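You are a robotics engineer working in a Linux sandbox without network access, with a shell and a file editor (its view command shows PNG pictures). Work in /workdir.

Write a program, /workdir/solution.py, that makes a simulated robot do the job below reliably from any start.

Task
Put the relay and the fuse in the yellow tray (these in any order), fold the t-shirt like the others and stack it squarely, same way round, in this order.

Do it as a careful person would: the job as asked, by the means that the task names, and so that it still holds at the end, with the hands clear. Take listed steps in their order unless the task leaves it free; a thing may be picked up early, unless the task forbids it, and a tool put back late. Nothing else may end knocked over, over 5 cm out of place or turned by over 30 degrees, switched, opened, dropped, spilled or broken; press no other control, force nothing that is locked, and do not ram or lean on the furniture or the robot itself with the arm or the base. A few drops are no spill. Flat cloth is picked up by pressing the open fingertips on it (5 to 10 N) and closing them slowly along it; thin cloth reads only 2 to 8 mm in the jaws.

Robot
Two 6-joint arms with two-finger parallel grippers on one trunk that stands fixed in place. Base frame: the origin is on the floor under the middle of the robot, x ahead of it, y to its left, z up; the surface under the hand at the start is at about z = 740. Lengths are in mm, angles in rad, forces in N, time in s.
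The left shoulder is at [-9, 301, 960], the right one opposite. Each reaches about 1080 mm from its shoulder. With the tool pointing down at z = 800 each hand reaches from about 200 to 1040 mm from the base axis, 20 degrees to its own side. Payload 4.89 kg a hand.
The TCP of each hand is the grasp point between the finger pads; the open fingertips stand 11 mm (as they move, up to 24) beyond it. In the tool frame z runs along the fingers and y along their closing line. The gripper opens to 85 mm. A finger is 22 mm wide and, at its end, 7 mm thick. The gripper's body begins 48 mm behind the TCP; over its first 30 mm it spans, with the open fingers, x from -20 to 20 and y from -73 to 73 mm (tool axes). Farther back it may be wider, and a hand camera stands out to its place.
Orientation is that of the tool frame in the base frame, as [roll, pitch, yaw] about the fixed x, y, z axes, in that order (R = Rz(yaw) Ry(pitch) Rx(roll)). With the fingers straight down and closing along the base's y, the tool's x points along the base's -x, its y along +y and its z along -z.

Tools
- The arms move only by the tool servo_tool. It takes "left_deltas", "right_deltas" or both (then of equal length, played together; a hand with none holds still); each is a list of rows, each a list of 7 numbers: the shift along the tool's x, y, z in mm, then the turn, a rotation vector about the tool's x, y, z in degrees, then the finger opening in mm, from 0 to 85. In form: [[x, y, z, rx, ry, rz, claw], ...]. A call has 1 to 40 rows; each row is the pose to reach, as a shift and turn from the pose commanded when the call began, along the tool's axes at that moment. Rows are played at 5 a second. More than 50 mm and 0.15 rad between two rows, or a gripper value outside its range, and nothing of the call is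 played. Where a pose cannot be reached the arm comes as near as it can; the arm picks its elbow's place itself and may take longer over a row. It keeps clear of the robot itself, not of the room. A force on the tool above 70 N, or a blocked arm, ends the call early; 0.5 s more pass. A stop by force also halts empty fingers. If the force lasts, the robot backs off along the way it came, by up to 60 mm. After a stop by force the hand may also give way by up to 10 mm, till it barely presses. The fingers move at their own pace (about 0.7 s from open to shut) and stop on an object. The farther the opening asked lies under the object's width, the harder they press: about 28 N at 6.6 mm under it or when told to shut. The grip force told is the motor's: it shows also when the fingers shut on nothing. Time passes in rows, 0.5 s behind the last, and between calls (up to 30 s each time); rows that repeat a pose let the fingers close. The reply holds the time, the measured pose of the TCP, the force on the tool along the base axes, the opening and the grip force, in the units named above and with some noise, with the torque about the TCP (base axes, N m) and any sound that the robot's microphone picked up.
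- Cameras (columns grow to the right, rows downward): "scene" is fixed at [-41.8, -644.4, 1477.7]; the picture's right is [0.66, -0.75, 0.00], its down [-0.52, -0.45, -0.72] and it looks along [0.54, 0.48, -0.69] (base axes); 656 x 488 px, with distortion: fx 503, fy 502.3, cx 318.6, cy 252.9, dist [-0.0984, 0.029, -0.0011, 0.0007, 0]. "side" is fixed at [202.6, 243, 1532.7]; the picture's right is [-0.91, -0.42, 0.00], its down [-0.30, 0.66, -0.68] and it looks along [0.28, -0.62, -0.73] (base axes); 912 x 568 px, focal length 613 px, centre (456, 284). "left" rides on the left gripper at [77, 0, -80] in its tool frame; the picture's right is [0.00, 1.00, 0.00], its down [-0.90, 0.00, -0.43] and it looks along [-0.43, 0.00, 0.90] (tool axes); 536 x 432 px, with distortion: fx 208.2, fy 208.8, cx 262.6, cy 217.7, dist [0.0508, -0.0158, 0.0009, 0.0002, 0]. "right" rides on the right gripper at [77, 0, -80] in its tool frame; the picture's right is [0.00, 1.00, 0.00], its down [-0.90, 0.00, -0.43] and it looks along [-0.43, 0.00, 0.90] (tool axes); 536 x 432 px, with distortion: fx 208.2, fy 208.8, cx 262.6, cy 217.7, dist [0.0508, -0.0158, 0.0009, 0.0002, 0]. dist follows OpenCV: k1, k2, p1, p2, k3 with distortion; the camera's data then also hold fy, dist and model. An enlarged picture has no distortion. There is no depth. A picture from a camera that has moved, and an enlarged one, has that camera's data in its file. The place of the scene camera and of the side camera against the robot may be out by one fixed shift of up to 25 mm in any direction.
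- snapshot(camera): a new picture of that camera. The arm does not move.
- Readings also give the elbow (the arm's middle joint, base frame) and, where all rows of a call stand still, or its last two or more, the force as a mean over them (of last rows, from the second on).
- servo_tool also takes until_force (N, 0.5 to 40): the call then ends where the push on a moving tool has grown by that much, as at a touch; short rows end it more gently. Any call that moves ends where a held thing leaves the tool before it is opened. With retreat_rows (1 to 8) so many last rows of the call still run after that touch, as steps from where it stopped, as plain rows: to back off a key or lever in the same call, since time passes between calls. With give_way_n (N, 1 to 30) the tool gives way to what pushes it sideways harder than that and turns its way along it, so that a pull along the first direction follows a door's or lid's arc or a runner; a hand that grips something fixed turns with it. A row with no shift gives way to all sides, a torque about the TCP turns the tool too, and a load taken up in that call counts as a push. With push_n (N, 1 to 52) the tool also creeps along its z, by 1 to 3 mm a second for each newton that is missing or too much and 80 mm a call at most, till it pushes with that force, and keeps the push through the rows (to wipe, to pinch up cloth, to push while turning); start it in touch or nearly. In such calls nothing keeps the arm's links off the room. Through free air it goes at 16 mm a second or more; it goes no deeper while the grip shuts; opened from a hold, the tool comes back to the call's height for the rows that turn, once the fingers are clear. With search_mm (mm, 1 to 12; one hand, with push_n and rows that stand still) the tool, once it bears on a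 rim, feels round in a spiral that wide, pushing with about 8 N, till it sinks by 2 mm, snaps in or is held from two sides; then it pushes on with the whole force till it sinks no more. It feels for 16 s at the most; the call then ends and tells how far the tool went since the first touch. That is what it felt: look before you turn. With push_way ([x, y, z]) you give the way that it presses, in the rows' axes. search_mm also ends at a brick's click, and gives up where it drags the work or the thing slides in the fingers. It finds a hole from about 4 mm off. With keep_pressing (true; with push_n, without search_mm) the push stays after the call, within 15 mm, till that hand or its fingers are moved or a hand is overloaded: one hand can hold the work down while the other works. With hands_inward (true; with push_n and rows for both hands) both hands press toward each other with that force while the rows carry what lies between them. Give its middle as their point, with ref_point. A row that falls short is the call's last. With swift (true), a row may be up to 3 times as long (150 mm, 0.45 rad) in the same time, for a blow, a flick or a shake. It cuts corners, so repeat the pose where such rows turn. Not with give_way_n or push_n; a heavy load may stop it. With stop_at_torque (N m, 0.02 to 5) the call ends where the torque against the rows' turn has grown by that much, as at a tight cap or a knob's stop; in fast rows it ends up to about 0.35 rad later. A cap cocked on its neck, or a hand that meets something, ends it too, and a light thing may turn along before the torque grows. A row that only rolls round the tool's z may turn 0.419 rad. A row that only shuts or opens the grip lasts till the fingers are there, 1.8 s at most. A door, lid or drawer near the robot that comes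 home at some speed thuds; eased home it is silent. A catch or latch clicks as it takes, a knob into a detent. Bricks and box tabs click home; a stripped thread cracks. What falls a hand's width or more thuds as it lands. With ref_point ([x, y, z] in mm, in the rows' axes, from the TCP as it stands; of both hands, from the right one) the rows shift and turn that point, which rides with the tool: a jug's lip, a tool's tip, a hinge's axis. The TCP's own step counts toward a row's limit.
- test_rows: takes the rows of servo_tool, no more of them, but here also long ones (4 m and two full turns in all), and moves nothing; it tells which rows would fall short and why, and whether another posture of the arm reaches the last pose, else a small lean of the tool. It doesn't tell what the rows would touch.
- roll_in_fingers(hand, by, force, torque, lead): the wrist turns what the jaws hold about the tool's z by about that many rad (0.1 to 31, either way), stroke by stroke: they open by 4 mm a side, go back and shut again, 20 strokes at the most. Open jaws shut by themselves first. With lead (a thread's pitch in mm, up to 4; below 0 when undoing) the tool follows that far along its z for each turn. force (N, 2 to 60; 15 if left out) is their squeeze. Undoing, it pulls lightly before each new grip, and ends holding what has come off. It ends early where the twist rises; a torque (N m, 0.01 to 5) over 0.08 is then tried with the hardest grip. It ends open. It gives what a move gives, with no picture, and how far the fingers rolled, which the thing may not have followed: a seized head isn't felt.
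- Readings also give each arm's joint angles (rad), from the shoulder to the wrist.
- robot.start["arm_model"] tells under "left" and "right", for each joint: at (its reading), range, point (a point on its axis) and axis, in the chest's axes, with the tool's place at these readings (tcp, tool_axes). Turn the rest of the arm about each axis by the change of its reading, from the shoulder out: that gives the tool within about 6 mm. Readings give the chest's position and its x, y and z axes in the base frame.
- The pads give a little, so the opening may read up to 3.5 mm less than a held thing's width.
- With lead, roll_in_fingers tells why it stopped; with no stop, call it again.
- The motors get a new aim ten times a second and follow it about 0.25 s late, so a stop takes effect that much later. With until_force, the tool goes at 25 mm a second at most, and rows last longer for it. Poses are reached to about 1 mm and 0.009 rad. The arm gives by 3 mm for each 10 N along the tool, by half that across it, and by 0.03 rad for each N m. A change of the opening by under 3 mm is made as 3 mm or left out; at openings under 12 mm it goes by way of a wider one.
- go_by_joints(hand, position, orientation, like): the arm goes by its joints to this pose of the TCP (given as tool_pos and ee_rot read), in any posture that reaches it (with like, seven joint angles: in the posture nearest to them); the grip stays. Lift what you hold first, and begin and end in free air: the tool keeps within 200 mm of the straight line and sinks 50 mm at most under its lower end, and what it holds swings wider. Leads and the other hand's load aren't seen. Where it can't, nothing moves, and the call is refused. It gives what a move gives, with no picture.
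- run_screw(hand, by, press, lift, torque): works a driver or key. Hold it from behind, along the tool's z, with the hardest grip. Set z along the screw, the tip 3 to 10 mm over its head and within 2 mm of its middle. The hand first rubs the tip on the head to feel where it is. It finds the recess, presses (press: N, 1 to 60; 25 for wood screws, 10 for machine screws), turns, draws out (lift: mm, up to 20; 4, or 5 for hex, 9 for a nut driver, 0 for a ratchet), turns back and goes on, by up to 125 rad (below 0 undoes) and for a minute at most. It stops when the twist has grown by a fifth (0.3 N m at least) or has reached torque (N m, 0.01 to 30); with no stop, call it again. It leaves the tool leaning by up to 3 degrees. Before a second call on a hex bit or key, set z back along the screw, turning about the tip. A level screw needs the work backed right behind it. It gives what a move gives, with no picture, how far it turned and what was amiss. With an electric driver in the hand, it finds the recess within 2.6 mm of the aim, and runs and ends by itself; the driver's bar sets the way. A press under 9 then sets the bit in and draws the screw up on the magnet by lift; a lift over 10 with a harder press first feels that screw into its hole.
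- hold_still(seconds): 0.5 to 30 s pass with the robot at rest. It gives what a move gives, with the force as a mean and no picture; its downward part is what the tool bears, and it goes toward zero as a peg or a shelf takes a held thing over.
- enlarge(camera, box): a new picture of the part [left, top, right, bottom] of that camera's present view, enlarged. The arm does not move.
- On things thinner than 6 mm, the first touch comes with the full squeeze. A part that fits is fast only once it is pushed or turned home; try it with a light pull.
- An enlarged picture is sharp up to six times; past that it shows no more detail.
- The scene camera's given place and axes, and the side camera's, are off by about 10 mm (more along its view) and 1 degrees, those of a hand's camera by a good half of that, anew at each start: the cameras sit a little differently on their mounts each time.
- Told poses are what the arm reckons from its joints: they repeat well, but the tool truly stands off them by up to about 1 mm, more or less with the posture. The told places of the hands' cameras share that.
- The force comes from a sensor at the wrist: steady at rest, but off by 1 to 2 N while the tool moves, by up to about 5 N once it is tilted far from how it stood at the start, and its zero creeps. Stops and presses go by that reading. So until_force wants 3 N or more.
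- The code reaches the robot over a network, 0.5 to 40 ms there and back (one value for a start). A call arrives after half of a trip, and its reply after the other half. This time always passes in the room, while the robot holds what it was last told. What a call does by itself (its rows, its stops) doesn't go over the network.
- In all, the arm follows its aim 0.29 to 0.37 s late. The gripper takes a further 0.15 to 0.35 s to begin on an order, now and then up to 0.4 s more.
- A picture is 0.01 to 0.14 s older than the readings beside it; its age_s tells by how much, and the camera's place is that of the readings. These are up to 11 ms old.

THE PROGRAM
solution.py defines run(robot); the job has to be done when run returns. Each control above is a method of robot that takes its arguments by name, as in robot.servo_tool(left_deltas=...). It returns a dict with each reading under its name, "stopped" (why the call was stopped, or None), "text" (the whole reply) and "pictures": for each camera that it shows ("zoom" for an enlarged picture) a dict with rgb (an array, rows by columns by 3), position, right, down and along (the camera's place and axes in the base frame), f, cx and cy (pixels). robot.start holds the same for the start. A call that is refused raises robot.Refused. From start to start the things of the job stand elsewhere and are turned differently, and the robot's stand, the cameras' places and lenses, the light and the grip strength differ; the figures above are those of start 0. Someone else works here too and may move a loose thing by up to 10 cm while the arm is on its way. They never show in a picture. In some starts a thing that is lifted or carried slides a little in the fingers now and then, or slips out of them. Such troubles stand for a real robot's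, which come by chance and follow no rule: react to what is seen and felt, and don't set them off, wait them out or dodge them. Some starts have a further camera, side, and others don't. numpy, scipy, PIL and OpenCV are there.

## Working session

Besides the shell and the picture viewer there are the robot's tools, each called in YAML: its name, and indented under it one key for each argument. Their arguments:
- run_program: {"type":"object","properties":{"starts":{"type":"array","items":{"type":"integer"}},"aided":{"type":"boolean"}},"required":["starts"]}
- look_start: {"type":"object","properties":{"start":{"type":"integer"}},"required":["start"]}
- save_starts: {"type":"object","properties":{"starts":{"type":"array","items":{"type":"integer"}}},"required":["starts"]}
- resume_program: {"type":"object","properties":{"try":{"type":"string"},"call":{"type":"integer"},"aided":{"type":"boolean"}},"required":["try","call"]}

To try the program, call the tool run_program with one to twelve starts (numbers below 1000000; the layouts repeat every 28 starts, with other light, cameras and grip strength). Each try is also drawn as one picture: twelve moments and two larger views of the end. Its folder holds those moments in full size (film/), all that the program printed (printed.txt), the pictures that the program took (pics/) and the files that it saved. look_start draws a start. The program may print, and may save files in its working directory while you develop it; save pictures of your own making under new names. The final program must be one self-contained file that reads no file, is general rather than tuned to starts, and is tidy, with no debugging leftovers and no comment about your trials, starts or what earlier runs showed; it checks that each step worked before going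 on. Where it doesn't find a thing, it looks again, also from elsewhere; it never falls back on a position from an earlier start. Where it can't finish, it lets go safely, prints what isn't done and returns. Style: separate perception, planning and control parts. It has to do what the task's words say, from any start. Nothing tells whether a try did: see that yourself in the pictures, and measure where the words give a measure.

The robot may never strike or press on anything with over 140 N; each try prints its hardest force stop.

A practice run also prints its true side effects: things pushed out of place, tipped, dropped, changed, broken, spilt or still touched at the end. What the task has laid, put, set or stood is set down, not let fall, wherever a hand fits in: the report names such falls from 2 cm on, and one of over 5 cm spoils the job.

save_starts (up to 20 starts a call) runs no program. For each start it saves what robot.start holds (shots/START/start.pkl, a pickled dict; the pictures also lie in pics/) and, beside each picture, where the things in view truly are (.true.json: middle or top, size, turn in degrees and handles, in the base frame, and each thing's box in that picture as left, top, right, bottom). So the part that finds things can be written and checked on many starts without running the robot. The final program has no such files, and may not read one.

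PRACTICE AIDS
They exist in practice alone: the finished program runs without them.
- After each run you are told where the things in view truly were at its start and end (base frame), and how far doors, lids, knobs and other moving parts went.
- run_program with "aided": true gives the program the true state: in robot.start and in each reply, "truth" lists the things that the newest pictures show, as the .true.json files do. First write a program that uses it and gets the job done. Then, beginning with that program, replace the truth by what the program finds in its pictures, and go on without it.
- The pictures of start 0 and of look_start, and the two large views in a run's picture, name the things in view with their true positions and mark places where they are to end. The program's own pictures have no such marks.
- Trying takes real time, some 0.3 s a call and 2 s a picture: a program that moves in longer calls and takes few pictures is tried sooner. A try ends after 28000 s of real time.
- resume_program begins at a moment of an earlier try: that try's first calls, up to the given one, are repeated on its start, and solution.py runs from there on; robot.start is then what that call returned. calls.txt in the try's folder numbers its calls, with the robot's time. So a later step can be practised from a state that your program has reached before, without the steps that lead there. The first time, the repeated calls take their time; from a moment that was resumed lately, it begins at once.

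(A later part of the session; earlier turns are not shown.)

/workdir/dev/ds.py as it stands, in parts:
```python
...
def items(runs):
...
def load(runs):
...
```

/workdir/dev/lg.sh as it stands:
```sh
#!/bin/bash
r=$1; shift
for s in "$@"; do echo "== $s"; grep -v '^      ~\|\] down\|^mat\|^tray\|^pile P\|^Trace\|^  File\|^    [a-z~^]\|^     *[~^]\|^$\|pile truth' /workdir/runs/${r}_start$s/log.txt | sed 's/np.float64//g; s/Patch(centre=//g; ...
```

```bash
cd /workdir; cat src/g_shirt.py
```

```text
class Handling:
    """The moves that cloth takes: pinching, hanging, laying, carrying and letting go."""

    def __init__(self, bench):
        self.bench, self.hands, self.arms = bench, bench.hands, bench.arms

    @property
    def lane(self):
        return Lane(self.arms, self.bench.near - 15, self.hands.wall, self.bench.tray, self.bench.pile)

    def holds(self, hand):
        return self.hands.pose[hand][GAP] < 5 and self.hands.gap(hand) > 1.0

    def to(self, hand, xy, z, yaw=None, lean=(0.0, 0.0)):
        now = self.hands.pose[hand]
        return pose(xy, z, now[YAW] if yaw is None else yaw, now[GAP], lean)

    def press(self, spots, thickness):
        """Sets open fingertips on cloth of about that thickness, with some 7 N."""
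        hands, rise = self.hands, max(0.0, thickness - 4)
        self.bench.travel({h: [shifted(p, rise + 105), shifted(p, rise + 32)] for h, p in spots.items()}, 880)
        zero = {h: hands.force(h)[2] for h in spots}
        hands.run({h: [shifted(p, rise + dz) for dz in (15, 3, 0)] for h, p in spots.items()})
        for _ in range(8):
            load = {h: hands.force(h)[2] - zero[h] for h in spots}
            steps = {h: -5.0 if f < 1.5 else 0.3 * (f - 8) for h, f in load.items()
                     if f > 18 or (f < 4.2 and hands.pose[h][2] > spots[h][2] - 3.5)}
            if not steps:
                return
            hands.run({h: [shifted(hands.pose[h], max(dz, spots[h][2] - 4 - hands.pose[h][2]))] for h, dz in steps.items()})

    def shut(self, towards, slowly=False):
        """Closes fingers along the cloth; the finger on the given side of each hand stays where it is."""
        rows = {}
        for hand, toward in towards.items():
            p = self.hands.pose[hand]
            axis = way(p[YAW] + 90)
            drift = axis * np.sign(axis @ toward + 1e-6) * p[GAP] / 2 * (not slowly)
            rows[hand] = [shifted(p, fingertip(p[GAP] * (1 - k)) - fingertip(p[GAP]), p[GAP] * (1 - k), p[:2] + k * drift)
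                          for k in np.linspace(0, 1, 5 if slowly else 7)[1:]]
            rows[hand] += [shifted(rows[hand][-1], 0.2 * k) for k in (1, 2, 3)]
        self.hands.run(rows)

    def pinch(self, spots, towards, thickness=4.0):
        """Pinches cloth up from the table; a hand that comes up empty tries once more, farther in."""
        if any(p is None for p in spots.values()):
            raise Trouble('the cloth is out of reach')
        self.press(spots, thickness)
        self.shut(towards, V.get('slow', False))
        empty = [h for h in spots if not self.holds(h)]
        if empty:
            self.hands.move({h: [shifted(self.hands.pose[h], 35), shifted(spots[h], 40)] for h in empty}, speed=200)
            self.press({h: shifted(spots[h], xy=spots[h][:2] + 10 * unit(towards[h])) for h in empty}, thickness)
            self.shut({h: towards[h] for h in empty}, slowly=True)
        if not all(self.holds(h) for h in spots):
            raise Trouble('the fingers caught no cloth')

    def pinch_pair(self, held, inward, thickness=4.0):
        """Pinches two spots at once; the cloth between them and inward of them stays as it lies. Returns the hands' poses."""
        if held is None:
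            raise Trouble('the cloth is out of reach')
        self.pinch(held, {h: 0.6 * unit(held[OTHER[h]][:2] - p[:2]) + inward for h, p in held.items()}, thickness)
        return {h: self.hands.pose[h].copy() for h in held}

    def lay(self, held, up, down, speed):
        """Takes the line between the hands up a course, lets the cloth come to rest, lays it down and lets go."""
        hands, legs = self.hands, carried(self.arms, held, up + down, self.hands.wall)
        if hands.room(legs) < -12:
            raise Trouble('the arms have no room to lay the shirt down')
        hands.move({h: w[:len(up)] for h, w in legs.items()}, speed=420)
        hands.wait(0.5)
        note('hung2', 'scene', 'side')
        if not all(self.holds(h) for h in HANDS):
            raise Trouble('the shirt slipped from the fingers')
        hands.move({h: w[len(up):] for h, w in legs.items()}, speed=speed)
        note('laid', 'scene')
        self.let_go(HANDS, 28)

    def let_go(self, which, gap=40.0):
        """Opens the fingers and draws them back."""
        rows = {}
        for hand in which:
            p = self.hands.pose[hand]
            back = -tip_offset(p[LEAN])[:2] / TIP
            away = [shifted(p, dz, gap, p[:2] + back * min(dz, 45)) for dz in (15, 45, 85)]
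            rows[hand] = [shifted(p, 0.2 * k, gap) for k in (1, 2, 3)] + list(self.arms[hand].leaned(np.array(away)))
        self.hands.run(rows)

    def lay_end(self, hand, low):
        """Hangs the shirt from a hand and draws its lowest end out on the mat, toward the other hand."""
        other, (tip, end) = OTHER[hand], self.lane.trail(hand)
        now, course = self.hands.pose, unit(end - tip)
        watch = camera_pose(self.arms[other], vec(max(420, tip[0] - 50), tip[1] - SIDE[hand] * 350), 1230, 75.0 * SIDE[hand], 20)
        out = now[hand][:2] - self.arms[hand].base[:2]
        first = self.to(hand, now[hand][:2] + unit(out) * max(0, 440 - norm(out)), max(1000, now[hand][2]))
        legs = {hand: [first, self.to(hand, tip, HANG)],
                other: [shifted(now[other], max(0, 950 - now[other][2]), 85), watch]}
        together = self.hands.room(legs) > 10
        self.hands.move(*[legs] if together else [{other: legs[other]}, {hand: legs[hand]}], speed=600)
        note('hung', 'side')
        self.hands.move(({hand: [self.to(hand, tip + 40 * course, low + 290), self.to(hand, end, low, lean=-25 * course)]}, 350))
        return course

    def take_end(self, hand, course):
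        """Pinches the end that trails on the mat from the other hand."""
        hands, holder = self.hands, OTHER[hand]
        for _ in range(3):
            if not self.holds(holder):
                raise Trouble('the shirt slipped from the fingers')
            plumb = hands.pose[holder][:2]
            sheet = Sheet([hands.look(hand)], self.bench.mat, self.bench.pile)
            out = sheet.points - plumb
            spot, inward = sheet.tip(np.where(out @ course < 0, norm(out, axis=1), 0))
            note('end', 'scene', sheet=sheet, marks=[spot])
            grasp = self.lane.pinch(hand, spot, angle_of(inward) + 90, 50)
            if norm(spot - plumb) > 170 and grasp is not None and hands.room({hand: [shifted(grasp, 100), grasp]}) > -5:
                return self.pinch({hand: grasp}, {hand: inward})
            hands.move({holder: [shifted(hands.pose[holder], -65, xy=plumb + 70 * course)]}, speed=250)
        raise Trouble('no end of the shirt lies free')

    def hand_over(self, giver):
        """One hand lifts its end of the shirt while the other lowers its own and lets go."""
        now = self.hands.pose
        middle = (now['left'][:2] + now['right'][:2]) / 2
        self.hands.move({h: [self.to(h, middle + (0, SIDE[h] * 150), 870 if h == giver else 1230)] for h in HANDS}, speed=450)
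        self.hands.run({giver: [shifted(now[giver], 2.5 * k, 85) for k in range(1, 5)]})

    def drape(self, ys, start, end, length, speed=380.0):
        """Lays what hangs from both hands down toward the robot and lets go; what is too long goes into a pleat."""
        course, slack = [(start - 18, length - 12)], length - (start - end)
        if slack > 50:
            course += [(end + 45, slack + 45), (end + 45 + slack / 2, slack / 2 + 50), (end + 30, 48)]
        else:
            course += [((start + end) / 2, 0.5 * length + 12), (end + 55, 60)]
        self.hands.move({h: [self.to(h, (x, y), TABLE + 24 + z) for x, z in course[:-1]]
                         + [self.to(h, (x, y), self.lane.floor(vec(end, y)) + 24 + z) for x, z in (course[-1], (end, 11))]
                         for h, y in ys.items()}, speed=speed)
        note('draped', 'scene')
        self.let_go(HANDS)

    def spread(self):
        """Stretches the shirt between the hands and lays it down."""
        hands, lane = self.hands, self.lane
        y = lane.middle(385, 360)
        ends = {h: y + SIDE[h] * 325 for h in HANDS}
        start = min(lane.near + 600, lane.reach({h: y + SIDE[h] * 270 for h in HANDS}, 1255, 75)[1])
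        shoulders = lane.reach({h: y + SIDE[h] * 150 for h in HANDS}, 765, 26)[1]
        end = max(lane.reach(ends, 780, 28)[0], min(lane.near + 70, start - 490, shoulders - 420))
        yaws = {h: np.clip(hands.pose[h][YAW], *sorted((-95 * SIDE[h], 10 * SIDE[h]))) for h in HANDS}
        hands.move({h: [self.to(h, (start, y + SIDE[h] * 270), 1255, yaws[h])] for h in HANDS}, speed=500)
        hands.play({h: np.linspace(hands.pose[h], shifted(hands.pose[h], xy=(start, ends[h])), 14)[1:] for h in HANDS}, until_force=4)
        if not all(self.holds(h) for h in HANDS):
            raise Trouble('the shirt slipped from the fingers')
        note('stretched', 'side')
        self.drape({h: hands.pose[h][1] for h in HANDS}, start, end, 440)

    def set_down(self):
        """Lays whatever the hands hold on the mat and opens them."""
        hands, lane = self.hands, self.lane
        holders = sorted((h for h in HANDS if self.holds(h)), key=lambda h: -hands.pose[h][2])
        keeper = holders[0] if holders and hands.pose[holders[0]][2] > TABLE + 110 else None
        free = [h for h in HANDS if h != keeper and hands.pose[h][GAP] < 30]
        if free:
            with suppress(Trouble):
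                hands.grip(free, 50)
        if keeper:
            spot = vec(lane.near + 230, lane.middle(230, 250))
            with suppress(Trouble):
                self.bench.travel({keeper: [self.to(keeper, spot, max(1100, hands.pose[keeper][2]))]})
            with suppress(Trouble):
                hands.move({keeper: [self.to(keeper, spot + (0, SIDE[keeper] * 60), TABLE + 70)]}, speed=350)
            with suppress(Trouble):
                hands.grip([keeper], 50)


class Shirt(Handling):
    """Unfolds the shirt, folds it like those on the pile and stacks it."""
    HEAP, OPEN, FOLD, TIME = 95000.0, 185000.0, 357.0, 1100.0

    def __init__(self, bench, pile):
        super().__init__(bench)
        self.pile, self.views, self.on_pile = pile, [], False

    def time_left(self):
        return self.TIME - self.hands.reading['clock']

    def look(self):
        lane = self.lane
        self.bench.travel({h: [lookout(self.arms[h], vec(lane.near + 360, (lane.left + lane.right) / 2 + SIDE[h] * 170), 620)]
                           for h in HANDS}, 880)
        self.views = [self.hands.look(h) for h in HANDS]
        return Sheet(self.views, self.bench.mat, self.bench.pile)

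    def room_beside(self, sheet):
        """How much room each spot of the table has to the things on it, the shirt among them."""
        bench, cloth = self.bench, ndimage.distance_transform_edt(~sheet.mask).astype('f4') * sheet.step
        return lambda xy: np.minimum(bench.floor(xy), np.where(bench.mat.outside(xy) < 20, sheet.read(cloth, xy), 99))

    def take_heap(self, sheet):
        """Takes a heap by its top, or by a tip if it is low. Returns the hand that holds it."""
        hands = self.hands
        top = Sheet(self.views, self.bench.mat, self.bench.pile, TABLE + 70).points.mean(0)
        hand = 'left' if norm(top - self.arms['left'].base[:2]) < 1035 and top[1] > -0.9 * top[0] else 'right'
        for z in (TABLE + 100, TABLE + 62):
            p = pose(top, z, self.arms[hand].heading(top), 60)
            self.bench.travel({hand: [shifted(p, 110)]}, 880, [({hand: [p]}, 200)])
            hands.grip([hand], 0)
            if self.holds(hand):
                return hand
        return self.take_tip(sheet, norm(sheet.points - sheet.points.mean(0), axis=1))

    def within_grasp(self, hand, points):
        bench = self.bench
        return (bench.pile.outside(points) > 70) & (bench.tray.outside(points) > 25) & (bench.floor(points) > 30) \
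            & (points[..., 0] > bench.near + 5) & (abs(norm(points - self.arms[hand].base[:2], axis=-1) - 675) < 365)

    def take_tip(self, sheet, measure, prefer='right'):
        """Pinches the tip at which a measure is greatest, with the preferred hand if it can. Returns the hand."""
        scores = {h: np.where(self.within_grasp(h, sheet.points), measure + 70 * (h == prefer), -np.inf) for h in HANDS}
        for hand in sorted(HANDS, key=lambda h: -scores[h].max()):
            spot, inward = sheet.tip(scores[hand])
            grasp = self.lane.pinch(hand, spot, angle_of(inward) + 90, 50)
            if grasp is not None and scores[hand].max() > -np.inf:
                note('tip %s' % hand, sheet=sheet, marks=[spot])
                self.pinch({hand: grasp}, {hand: inward})
                return hand
        raise Trouble('no tip of the shirt is in reach')

    def shake_out(self, holder, passes):
        """Takes the lowest point of the hanging shirt so many times, then spreads it between the last two."""
        for left in range(passes, 0, -1):
            course = self.lay_end(holder, 1180 if left == 1 else 1100)
            self.take_end(OTHER[holder], course)
            if left > 1:
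                self.hand_over(holder)
                holder = OTHER[holder]
        self.spread()

    def shake_anew(self, sheet):
        """Spreads the shirt from a sleeve in the right hand or a hem corner in the left: its collar comes to the right."""
        if sheet.area < self.HEAP:
            return self.shake_out(self.take_heap(sheet), 2)
        (fit, frame), (square, corner), points = find_collar(sheet), find_hem_corner(sheet), sheet.points
        note('anew %.2f %.0f corner %.2f %s' % (fit, frame.angle, square, corner))
        if fit > 0.49:
            hand = self.take_tip(sheet, 0.12 * points[:, 0] - norm(abs(frame.local(points)) - (100, 322), axis=1))
        elif square > 0.66 and self.within_grasp('left', corner):
            hand = self.take_tip(sheet, -norm(points - corner, axis=1), 'left')
        else:
            hand = self.take_tip(sheet, points @ way(48 if square > 0.66 else -22 * np.sign(frame.angle)))
        return self.shake_out(hand, 1)

    def chest_view(self, frame):
        hand = min(HANDS, key=lambda h: norm(self.hands.pose[h][:2] - frame.centre))
        box = Patch(frame.point(175, 0), frame.angle, 430, 330).corners()
        return self.hands.look_closely(hand, self.views[HANDS.index(hand)], box, TABLE + 5)

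    def lay_flat(self, sheet, frame, face_up, laid):
        """Hangs the shirt by its far side and lays it on its back. Returns where its collar should be, or None."""
        lane, inward = self.lane, way(frame.angle + 90)
        points = far_side(sheet, frame, laid)
        note('side %s' % (points and round(norm(points[1] - points[0]))), sheet=sheet, marks=points or [], frame=frame)
        for slope in (68, 50, 0) if points else ():
            plan = partial(lane.side_course, sense=1 if face_up else -1, slope=slope, room=self.bench.floor)
            _, room, held = lane.hold(points, frame.angle + 90, 44, TABLE, plan)
            note('slope %s room %.0f' % (slope, room))
            if room > (0 if slope else -12):
                held = self.pinch_pair(held, inward)
                start, length = bar_of(held)
                up, down = plan(start, length)
                self.lay(held, up, down, 360)
                shoulder = down[-1].middle - length / 2 * way(down[-1].angle)
                return Patch(shoulder + ((-170, -90) if face_up else (150, -70)), 90.0, 0, 0)
        return None

    def lies_flat(self, sheet, frame, view, slack):
        """Whether the shirt lies smooth and along the lane, at full length and width; the slack is 0 to 1."""
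        try:
            long = lengths(sheet, frame, (150, 0, -120))
            near, far = np.array([widths(sheet, frame, a) for a in (370, 540)]).T
        except Trouble:
            return False
        shown = min(HALF_WIDTH, frame.centre[0] - self.bench.near)
        note('flat? %.1f %s %s %s crease %.3f' % (slack, long, near, far, creased(view, frame, TABLE + 5, 0.035)))
        return abs(frame.angle - 90) < 20 and abs(long - LENGTH).max() < 35 + 25 * slack \
            and abs(near - shown).max() < 40 + 20 * slack and -275 < far.min() and far.max() < 42 * slack - 190 \
            and creased(view, frame, TABLE + 5, 0.035) < 0.045 + 0.06 * slack

    def unfold(self, sheet):
        """Spreads the shirt on its back, its collar to the right. Returns its picture and its collar's frame."""
        laid, expected, drawn_out = 0, None, False
        while self.time_left() > 100:
            if expected and sheet.area > self.OPEN:
                fit, frame = refit_collar(sheet, expected, 80)
            else:
                laid, (fit, frame) = 0, find_collar(sheet)
            note('collar %.2f %.0f %s' % (fit, sheet.area, frame), sheet=sheet, frame=frame)
            expected = None
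            if fit > 0.49 and frame.angle > 0 and sheet.area > self.HEAP:
                view = self.chest_view(frame)
                face_up = neckline_strength(view, frame, TABLE + 4) > (0.016 if laid else 0.028)
                note('face %s %.4f' % (face_up, neckline_strength(view, frame, TABLE + 4)), face=frame)
                slack = np.clip(0.5 * (laid - 1) + max(0, 450 - self.time_left()) / 200, 0, 1)
                if laid and face_up and drawn_out and self.lies_flat(sheet, frame, view, slack):
                    return sheet, frame
                if laid < 3:
                    expected, laid, drawn_out = self.lay_flat(sheet, frame, face_up, laid > 0), laid + 1, face_up
            if not expected:
                self.shake_anew(sheet)
            sheet = self.look()
        raise Trouble('the shirt does not come open')

    def sight_tucked(self, guess):
        """The tucked shirt from above, its collar's frame and its lengths at the near side, the middle and the far side."""
        box = Patch(guess.point(180, 20), guess.angle, 460, 600)
        view, _ = self.bench.overlook(box.corners(), TABLE + 8)
        sheet = Sheet([view], self.bench.mat, self.bench.pile, TABLE + 8)
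        fit, frame = refit_collar(sheet, guess, 60)
        long = lengths(sheet, frame, (138, 0, -120))
        note('tucked %.2f %s %s crease %.3f' % (fit, frame, long, creased(view, frame, TABLE + 8, 0.035)), sheet=sheet, frame=frame)
        if abs(long - self.FOLD - 6).max() > V.get('tolerance', 30):
            raise Trouble('the hem is not tucked under squarely')
        return sheet, frame, long

    def tuck_hem(self, sheet, frame):
        """Folds the lower part of the flat shirt under the upper one. Returns where the collar should then be."""
        lane = self.lane
        near, far = widths(sheet, frame, self.FOLD) + (-22, 20)
        near = min(near, frame.point(self.FOLD, 0)[0] - self.bench.near - 22)
        options = []
        for inset, short in ((0, 0), (35, 0), (35, 60), (70, 0), (70, 60)):
            points = [frame.point(self.FOLD, near), frame.point(self.FOLD, far + inset)]
            plan = partial(lane.tuck_course, short=short)
            score, room, held = lane.hold(points, frame.angle, 44, TABLE, plan)
            options.append((score - inset / 2 - short / 3, room, held, plan))
            if score > 20:
                break
        _, room, held, plan = max(options, key=lambda o: o[0])
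        note('tuck %.0f %s %s' % (room, plan.keywords, held), sheet=sheet, frame=frame, marks=[p[:2] for p in (held or {}).values()])
        if room < -12:
            raise Trouble('the arms have no room to tuck the hem under')
        held = self.pinch_pair(held, -way(frame.angle))
        start, length = bar_of(held)
        up, down = plan(start, length)
        self.lay(held, up, down, 260)
        a, b = frame.local(start.middle)
        return Patch(down[-1].middle + (b, -a), 90.0, 0, 0)

    def stack(self, frame, long):
        """Hangs the tucked shirt from its near side fold and lays it on the pile."""
        lane, side = self.lane, V.get('line', 140)
        hem = 2 * long[0] - LENGTH
        points = [frame.point(np.clip(hem + 42, 96, long[0] - 245), side), frame.point(long[0] - 23, side)]

        def plan(start, _):
            return lane.stack_course(start, np.mean(long) / 2 - frame.local(start.middle)[0])

        _, room, held = lane.hold(points, frame.angle + 90, V.get('gap', 44), TABLE, plan)
        note('stack %.0f %s' % (room, held))
        if room < -12:
            raise Trouble('the arms have no room to lay the shirt on the pile')
        held = self.pinch_pair(held, -way(frame.angle + 90), 8)
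        self.on_pile, self.pile.level = True, PILE_TOP + 10
        self.lay(held, *plan(*bar_of(held)), V.get('speed', 240))

    def inspect(self):
        """Checks that the shirt covers the pile, smooth and with its collar on top, and that nothing sticks out."""
        pile, level = self.bench.pile, PILE_TOP + 14
        view, hand = self.bench.overlook(pile._replace(length=450, width=370).corners(), level, ['right'])
        close = self.hands.look_closely(hand, view, pile._replace(length=470, width=390).corners(), level)
        sheet = Sheet([view], self.bench.mat._replace(length=1100, width=1500), None, level - 4)
        frame = Patch(pile.point(PACKET[0] / 2 - 6, 0), pile.angle + 180, 0, 0)
        note('stacked %s neck %.3f crease %.3f %.3f' % (overhangs(sheet, pile), neckline_strength(close, frame, level), creased(close, frame, level, 0.035), creased(close, frame, level, 0.11)), 'scene', 'side', sheet=sheet, box=pile, level=PILE_TOP + 10, pile=True)
        if overhangs(sheet, pile).max() > 23:
            raise Trouble('cloth sticks out of the stack')
        if neckline_strength(close, frame, level) < 0.032 or creased(close, frame, level, 0.11) > 0.022:
            raise Trouble('the shirt does not lie smooth with its collar on top')

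    def take_back(self):
        """Lifts the shirt off the pile and lays it on the mat."""
        pile = self.bench.pile
        try:
            sheet = self.look()
            hand = self.take_tip(sheet, pile.outside(sheet.points))
        except Trouble:
            hand = 'right'
            self.pinch({hand: self.lane.pinch(hand, pile.point(70, -60), pile.angle + 90, 60, PILE_TOP)}, {hand: way(pile.angle + 90)}, 16)
        self.hands.move({hand: [self.to(hand, self.hands.pose[hand][:2], 1300)]}, speed=350)
        self.on_pile, self.pile.level = False, PILE_TOP
        self.set_down()

    def attempt(self):
        if self.on_pile:
            self.take_back()
        sheet = self.look()
        if self.pile.clear_lane(self.lane.left - 770, self.room_beside(sheet)):
            sheet = self.look()
        sheet, frame, _ = self.sight_tucked(self.tuck_hem(*self.unfold(sheet)))
        self.pile.slide(self.lane.stack_strain, self.room_beside(sheet))
        self.stack(*self.sight_tucked(frame)[1:])
        self.inspect()

    def fold_and_stack(self):
        for _ in range(V.get('attempts', 12)):
            try:
                return self.attempt()
            except Trouble as trouble:
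                print('The shirt needs another try: %s.' % trouble)
                note('TROUBLE %s' % trouble, 'scene', trace=True)
                self.set_down()
            if self.time_left() < (280 if self.on_pile else 130):
                break
        raise Trouble('the shirt is not folded and stacked neatly')
```

View /workdir/view/a.jpg

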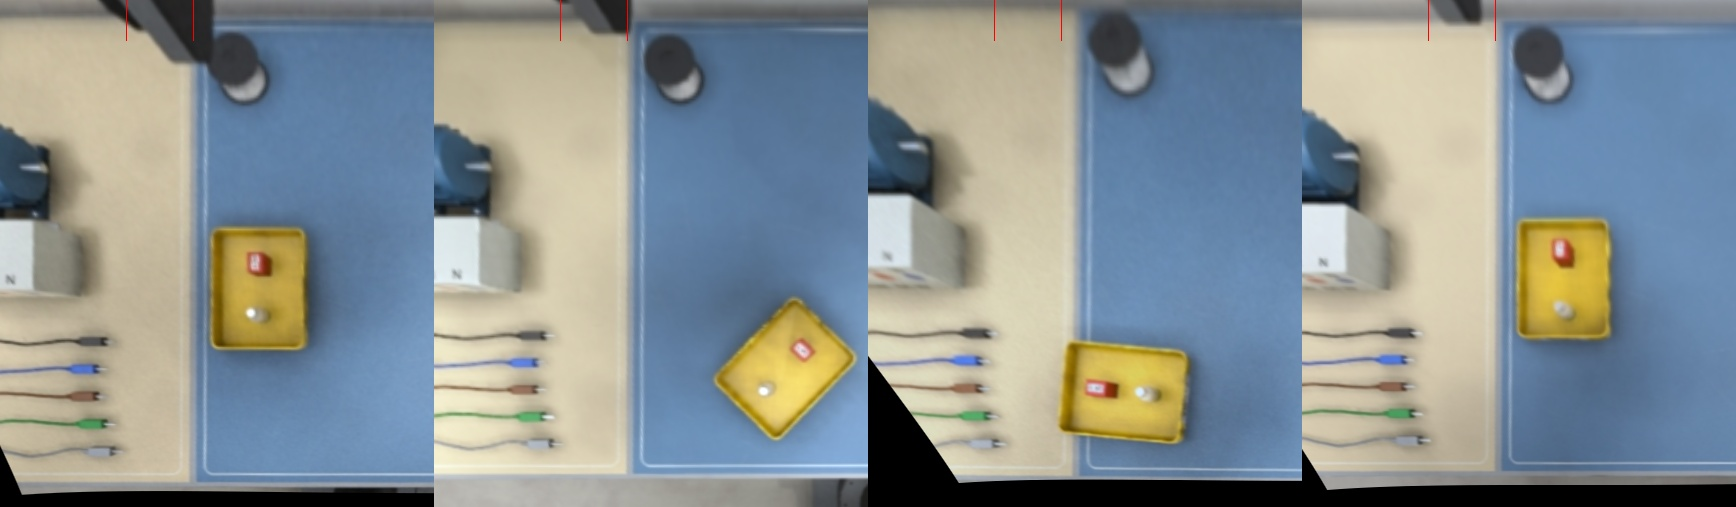

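```bash
cd /workdir; cat dev/t_left.py; ls dev; ls shots | head -40; cat dev/l2.sh
```

```text
import sys; sys.path.insert(0,'/workdir/dev')
from ds import *
L=json.load(open('/workdir/sim/layouts.json')); ims=[]
for r in ('019_start15','019_start5','019_start27','019_start12'):
    S=shots('/workdir/runs/'+r); lay=L[r.split('start')[1]]; n,y=lay['near'],lay['y0']
    ps=[p for k,p in S.items() if 'left' in p and 30<k<45]; p=ps[-1] if ps else None
    v=View(pic(p)); g=Chart((n-30,y-250),(n+730,y+400),1.5).xy[::-1,::-1]
    im=np.clip(sample(v.rgb,*v.project(g,TABLE))*.9,0,255).astype('u1')[...,::-1].copy()
    for yy in (110,210): cv2.line(im,(int((400-yy)/1.5),0),(int((400-yy)/1.5),40),(0,0,255))
    ims.append(im); strip=Chart((n+50,y+130),(n+500,y+200),5).xy
    print(r,p[-14:],np.percentile(cv2.cvtColor(sample(v.rgb,*v.project(strip,TABLE))/255,cv2.COLOR_RGB2HSV).reshape(-1,3),[5,50,95],axis=0).round(2).T.tolist(),np.bincount(v.kinds(strip,TABLE).ravel()))
sheet_of(ims,4,'/workdir/view/a.jpg')
col.py
ds.py
e1.py
e2.py
e3.py
e4.py
ends.py
fing.py
k.py
l2.sh
lg.sh
lib.py
lib0.py
lib1.py
mock0.py
mont.py
ortho.py
ov.py
pick.py
pics.py
t_collar.py
t_crease.py
t_end.py
t_kin.py
t_left.py
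t_parts.py
t_pile.py
t_pol.py
t_pol2.py
t_pol3.py
t_see.py
t_stack.py
t_wood.py
0
1
10
11
12
13
14
15
16
17
18
19
2
20
21
22
23
24
25
26
27
3
4
5
6
7
8
9
#!/bin/bash
r=$1; shift
W=${W:-140} /workdir/dev/lg.sh $r "$@" | sed 's/\] face/] F/' | grep -v 'push\|\] pile\|stop [0-9]* stopped in row . (left hand): the force\|hung\|end |\|laid\|draped\|^home\|^layout\|shut |\|slope 68\|\] side [0-9]\|stretched\|~~\|^<run\|\] strain\|\] tuck [0-9]\|\] stack [0-9]'
```

```bash
cd /workdir; python3 - <<'E'
import json,glob
seen={}
for f in glob.glob('shots/6/pics/*.true.json')+glob.glob('shots/15/pics/*.true.json'):
    d=json.load(open(f))
    for t in (d if isinstance(d,list) else d.get('things',d.get('truth',[]))):
        if '/6/' in f: seen[t['name']]={k:v for k,v in t.items() if k not in('box','name')}
for k,v in seen.items(): print(k,str(v)[:260])
E
wc -l sim/*.py; grep -n "tray" sim/*.py
```

```text
relay {'centre': [239.0, 64.0, 758.0], 'size': [28.0, 22.0, 36.0], 'yaw': -3.0, 'tilt': 0, 'foot_top_z': [740.0, 776.0]}
yellow tray {'centre': [490.0, 205.0, 755.0], 'size': [130.0, 170.0, 30.0], 'yaw': -90.0, 'tilt': 0, 'foot_top_z': [740.0, 770.0]}
fuse {'centre': [478.0, 36.0, 765.0], 'size': [22.0, 22.0, 50.0], 'yaw': -135.0, 'tilt': 0, 'foot_top_z': [740.0, 790.0]}
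orange t-shirt {'centre': [570.0, -234.0, 785.0], 'corners': [[415.0, -274.0, 742.0], [609.0, -375.0, 741.0], [666.0, -198.0, 830.0], [515.0, -139.0, 741.0]], 'top_z': 873.0, 'own_corners': [[572.0, -222.0, 795.0], [484.0, -240.0, 741.0], [548.0, -218.0, 741.0], [564.0, -359
wire reel {'centre': [800.0, 235.0, 763.0], 'size': [72.0, 72.0, 46.0], 'yaw': -90.0, 'tilt': 0, 'foot_top_z': [740.0, 786.0]}
  200 sim/cloth.py
  221 sim/jit.py
   52 sim/lab.py
   11 sim/mkheap.py
    9 sim/mkheap2.py
   12 sim/mklay.py
   27 sim/run.py
   25 sim/t0.py
   16 sim/t1.py
   28 sim/tf.py
   22 sim/tr.py
   32 sim/tx.py
   23 sim/ty.py
   29 sim/tz.py
  278 sim/world.py
  985 total
sim/lab.py:10:        for t in s.things.values(): t['p'][:2]=s.tray[:2]
sim/mklay.py:8:    th['yellow tray'].setdefault('centre',th['yellow tray'].get('top')); tr=th['yellow tray']; y0=th['wire reel']['centre'][1]-30 if 'wire reel' in th else tr['centre'][1]; r=np.random.RandomState(k); n=NEAR[k]
sim/mklay.py:10:    L[k]=dict(near=n,y0=y0,tray=g('yellow tray'),relay=g('relay'),fuse=g('fuse'),heap=th['orange t-shirt']['centre'][:2],pile=[n+r.uniform(220,280),y0-r.uniform(800,900),r.uniform(-18,7)])
sim/mklay.py:11:    print(k,n,y0,'wire reel' in th,'tray',np.subtract(L[k]['tray'],[n,y0,0]),'heap',np.subtract(L[k]['heap'],[n,y0]))
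sim/world.py:47:        lay = json.load(open('/workdir/sim/layouts.json'))[str(k)]; s.near, s.y0, s.pile = lay['near'], lay['y0'], lay['pile']; s.tray = lay['tray']; s.home = list(s.pile)
sim/world.py:50:        C.box(2, (*s.tray[:2], 720), (130, 170, 100), s.tray[2], 10, .4); C.box(3, (s.near + 810, -250, 1200), (200, 3000, 2000), 0, 12, .4)
sim/world.py:66:        q = Rz(-s.tray[2]) @ (p - V(*s.tray[:2], 0))
sim/world.py:132:            if C.BT[2:].any(): s.note('cloth on ' + ('tray' if C.BT[2] else 'wall' if C.BT[3] else 'reel')); C.BT[:] = 0
sim/world.py:168:        x = s.c.x; return [dict(name='orange t-shirt', centre=x.mean(0).round().tolist(), top_z=x[:, 2].max(), own_corners=x[s.c.corners].round().tolist(), neck=x[s.c.neck].round().tolist()), dict(name='yellow tray', centre=[*s.tray[:2], 755], yaw=s.tray[2])] + [dict(name=n, centre=t['p'].tolist(), yaw=np.degrees(np.arctan2(t['R'][1, 0], t['R'][0, 0]))) for n, t in s.things.items()]
sim/world.py:219:        R = Rz(s.tray[2]); c = V(*s.tray[:2], 0); add(boxmesh(c + Z * 742, R, V(130, 170, 4)), (240, 205, 50))
sim/world.py:276:        tray = [bool(abs(Rz(-s.tray[2]) @ (t['p'] - V(*s.tray[:2], 0)))[:2].max() < 70) for t in s.things.values()]
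sim/world.py:278:        return dict(ok=bool(ok), home=(V(*s.pile) - s.home).round().tolist(), edges=e.round().tolist(), top=round(hi[2]), fill=float(round(fill, 2)), front=bool(up), neck=q[s.c.neck, :2].round().tolist(), tray=tray, t=round(s.t), awake=round(s.awake_t), clear=round(s.clear))
```

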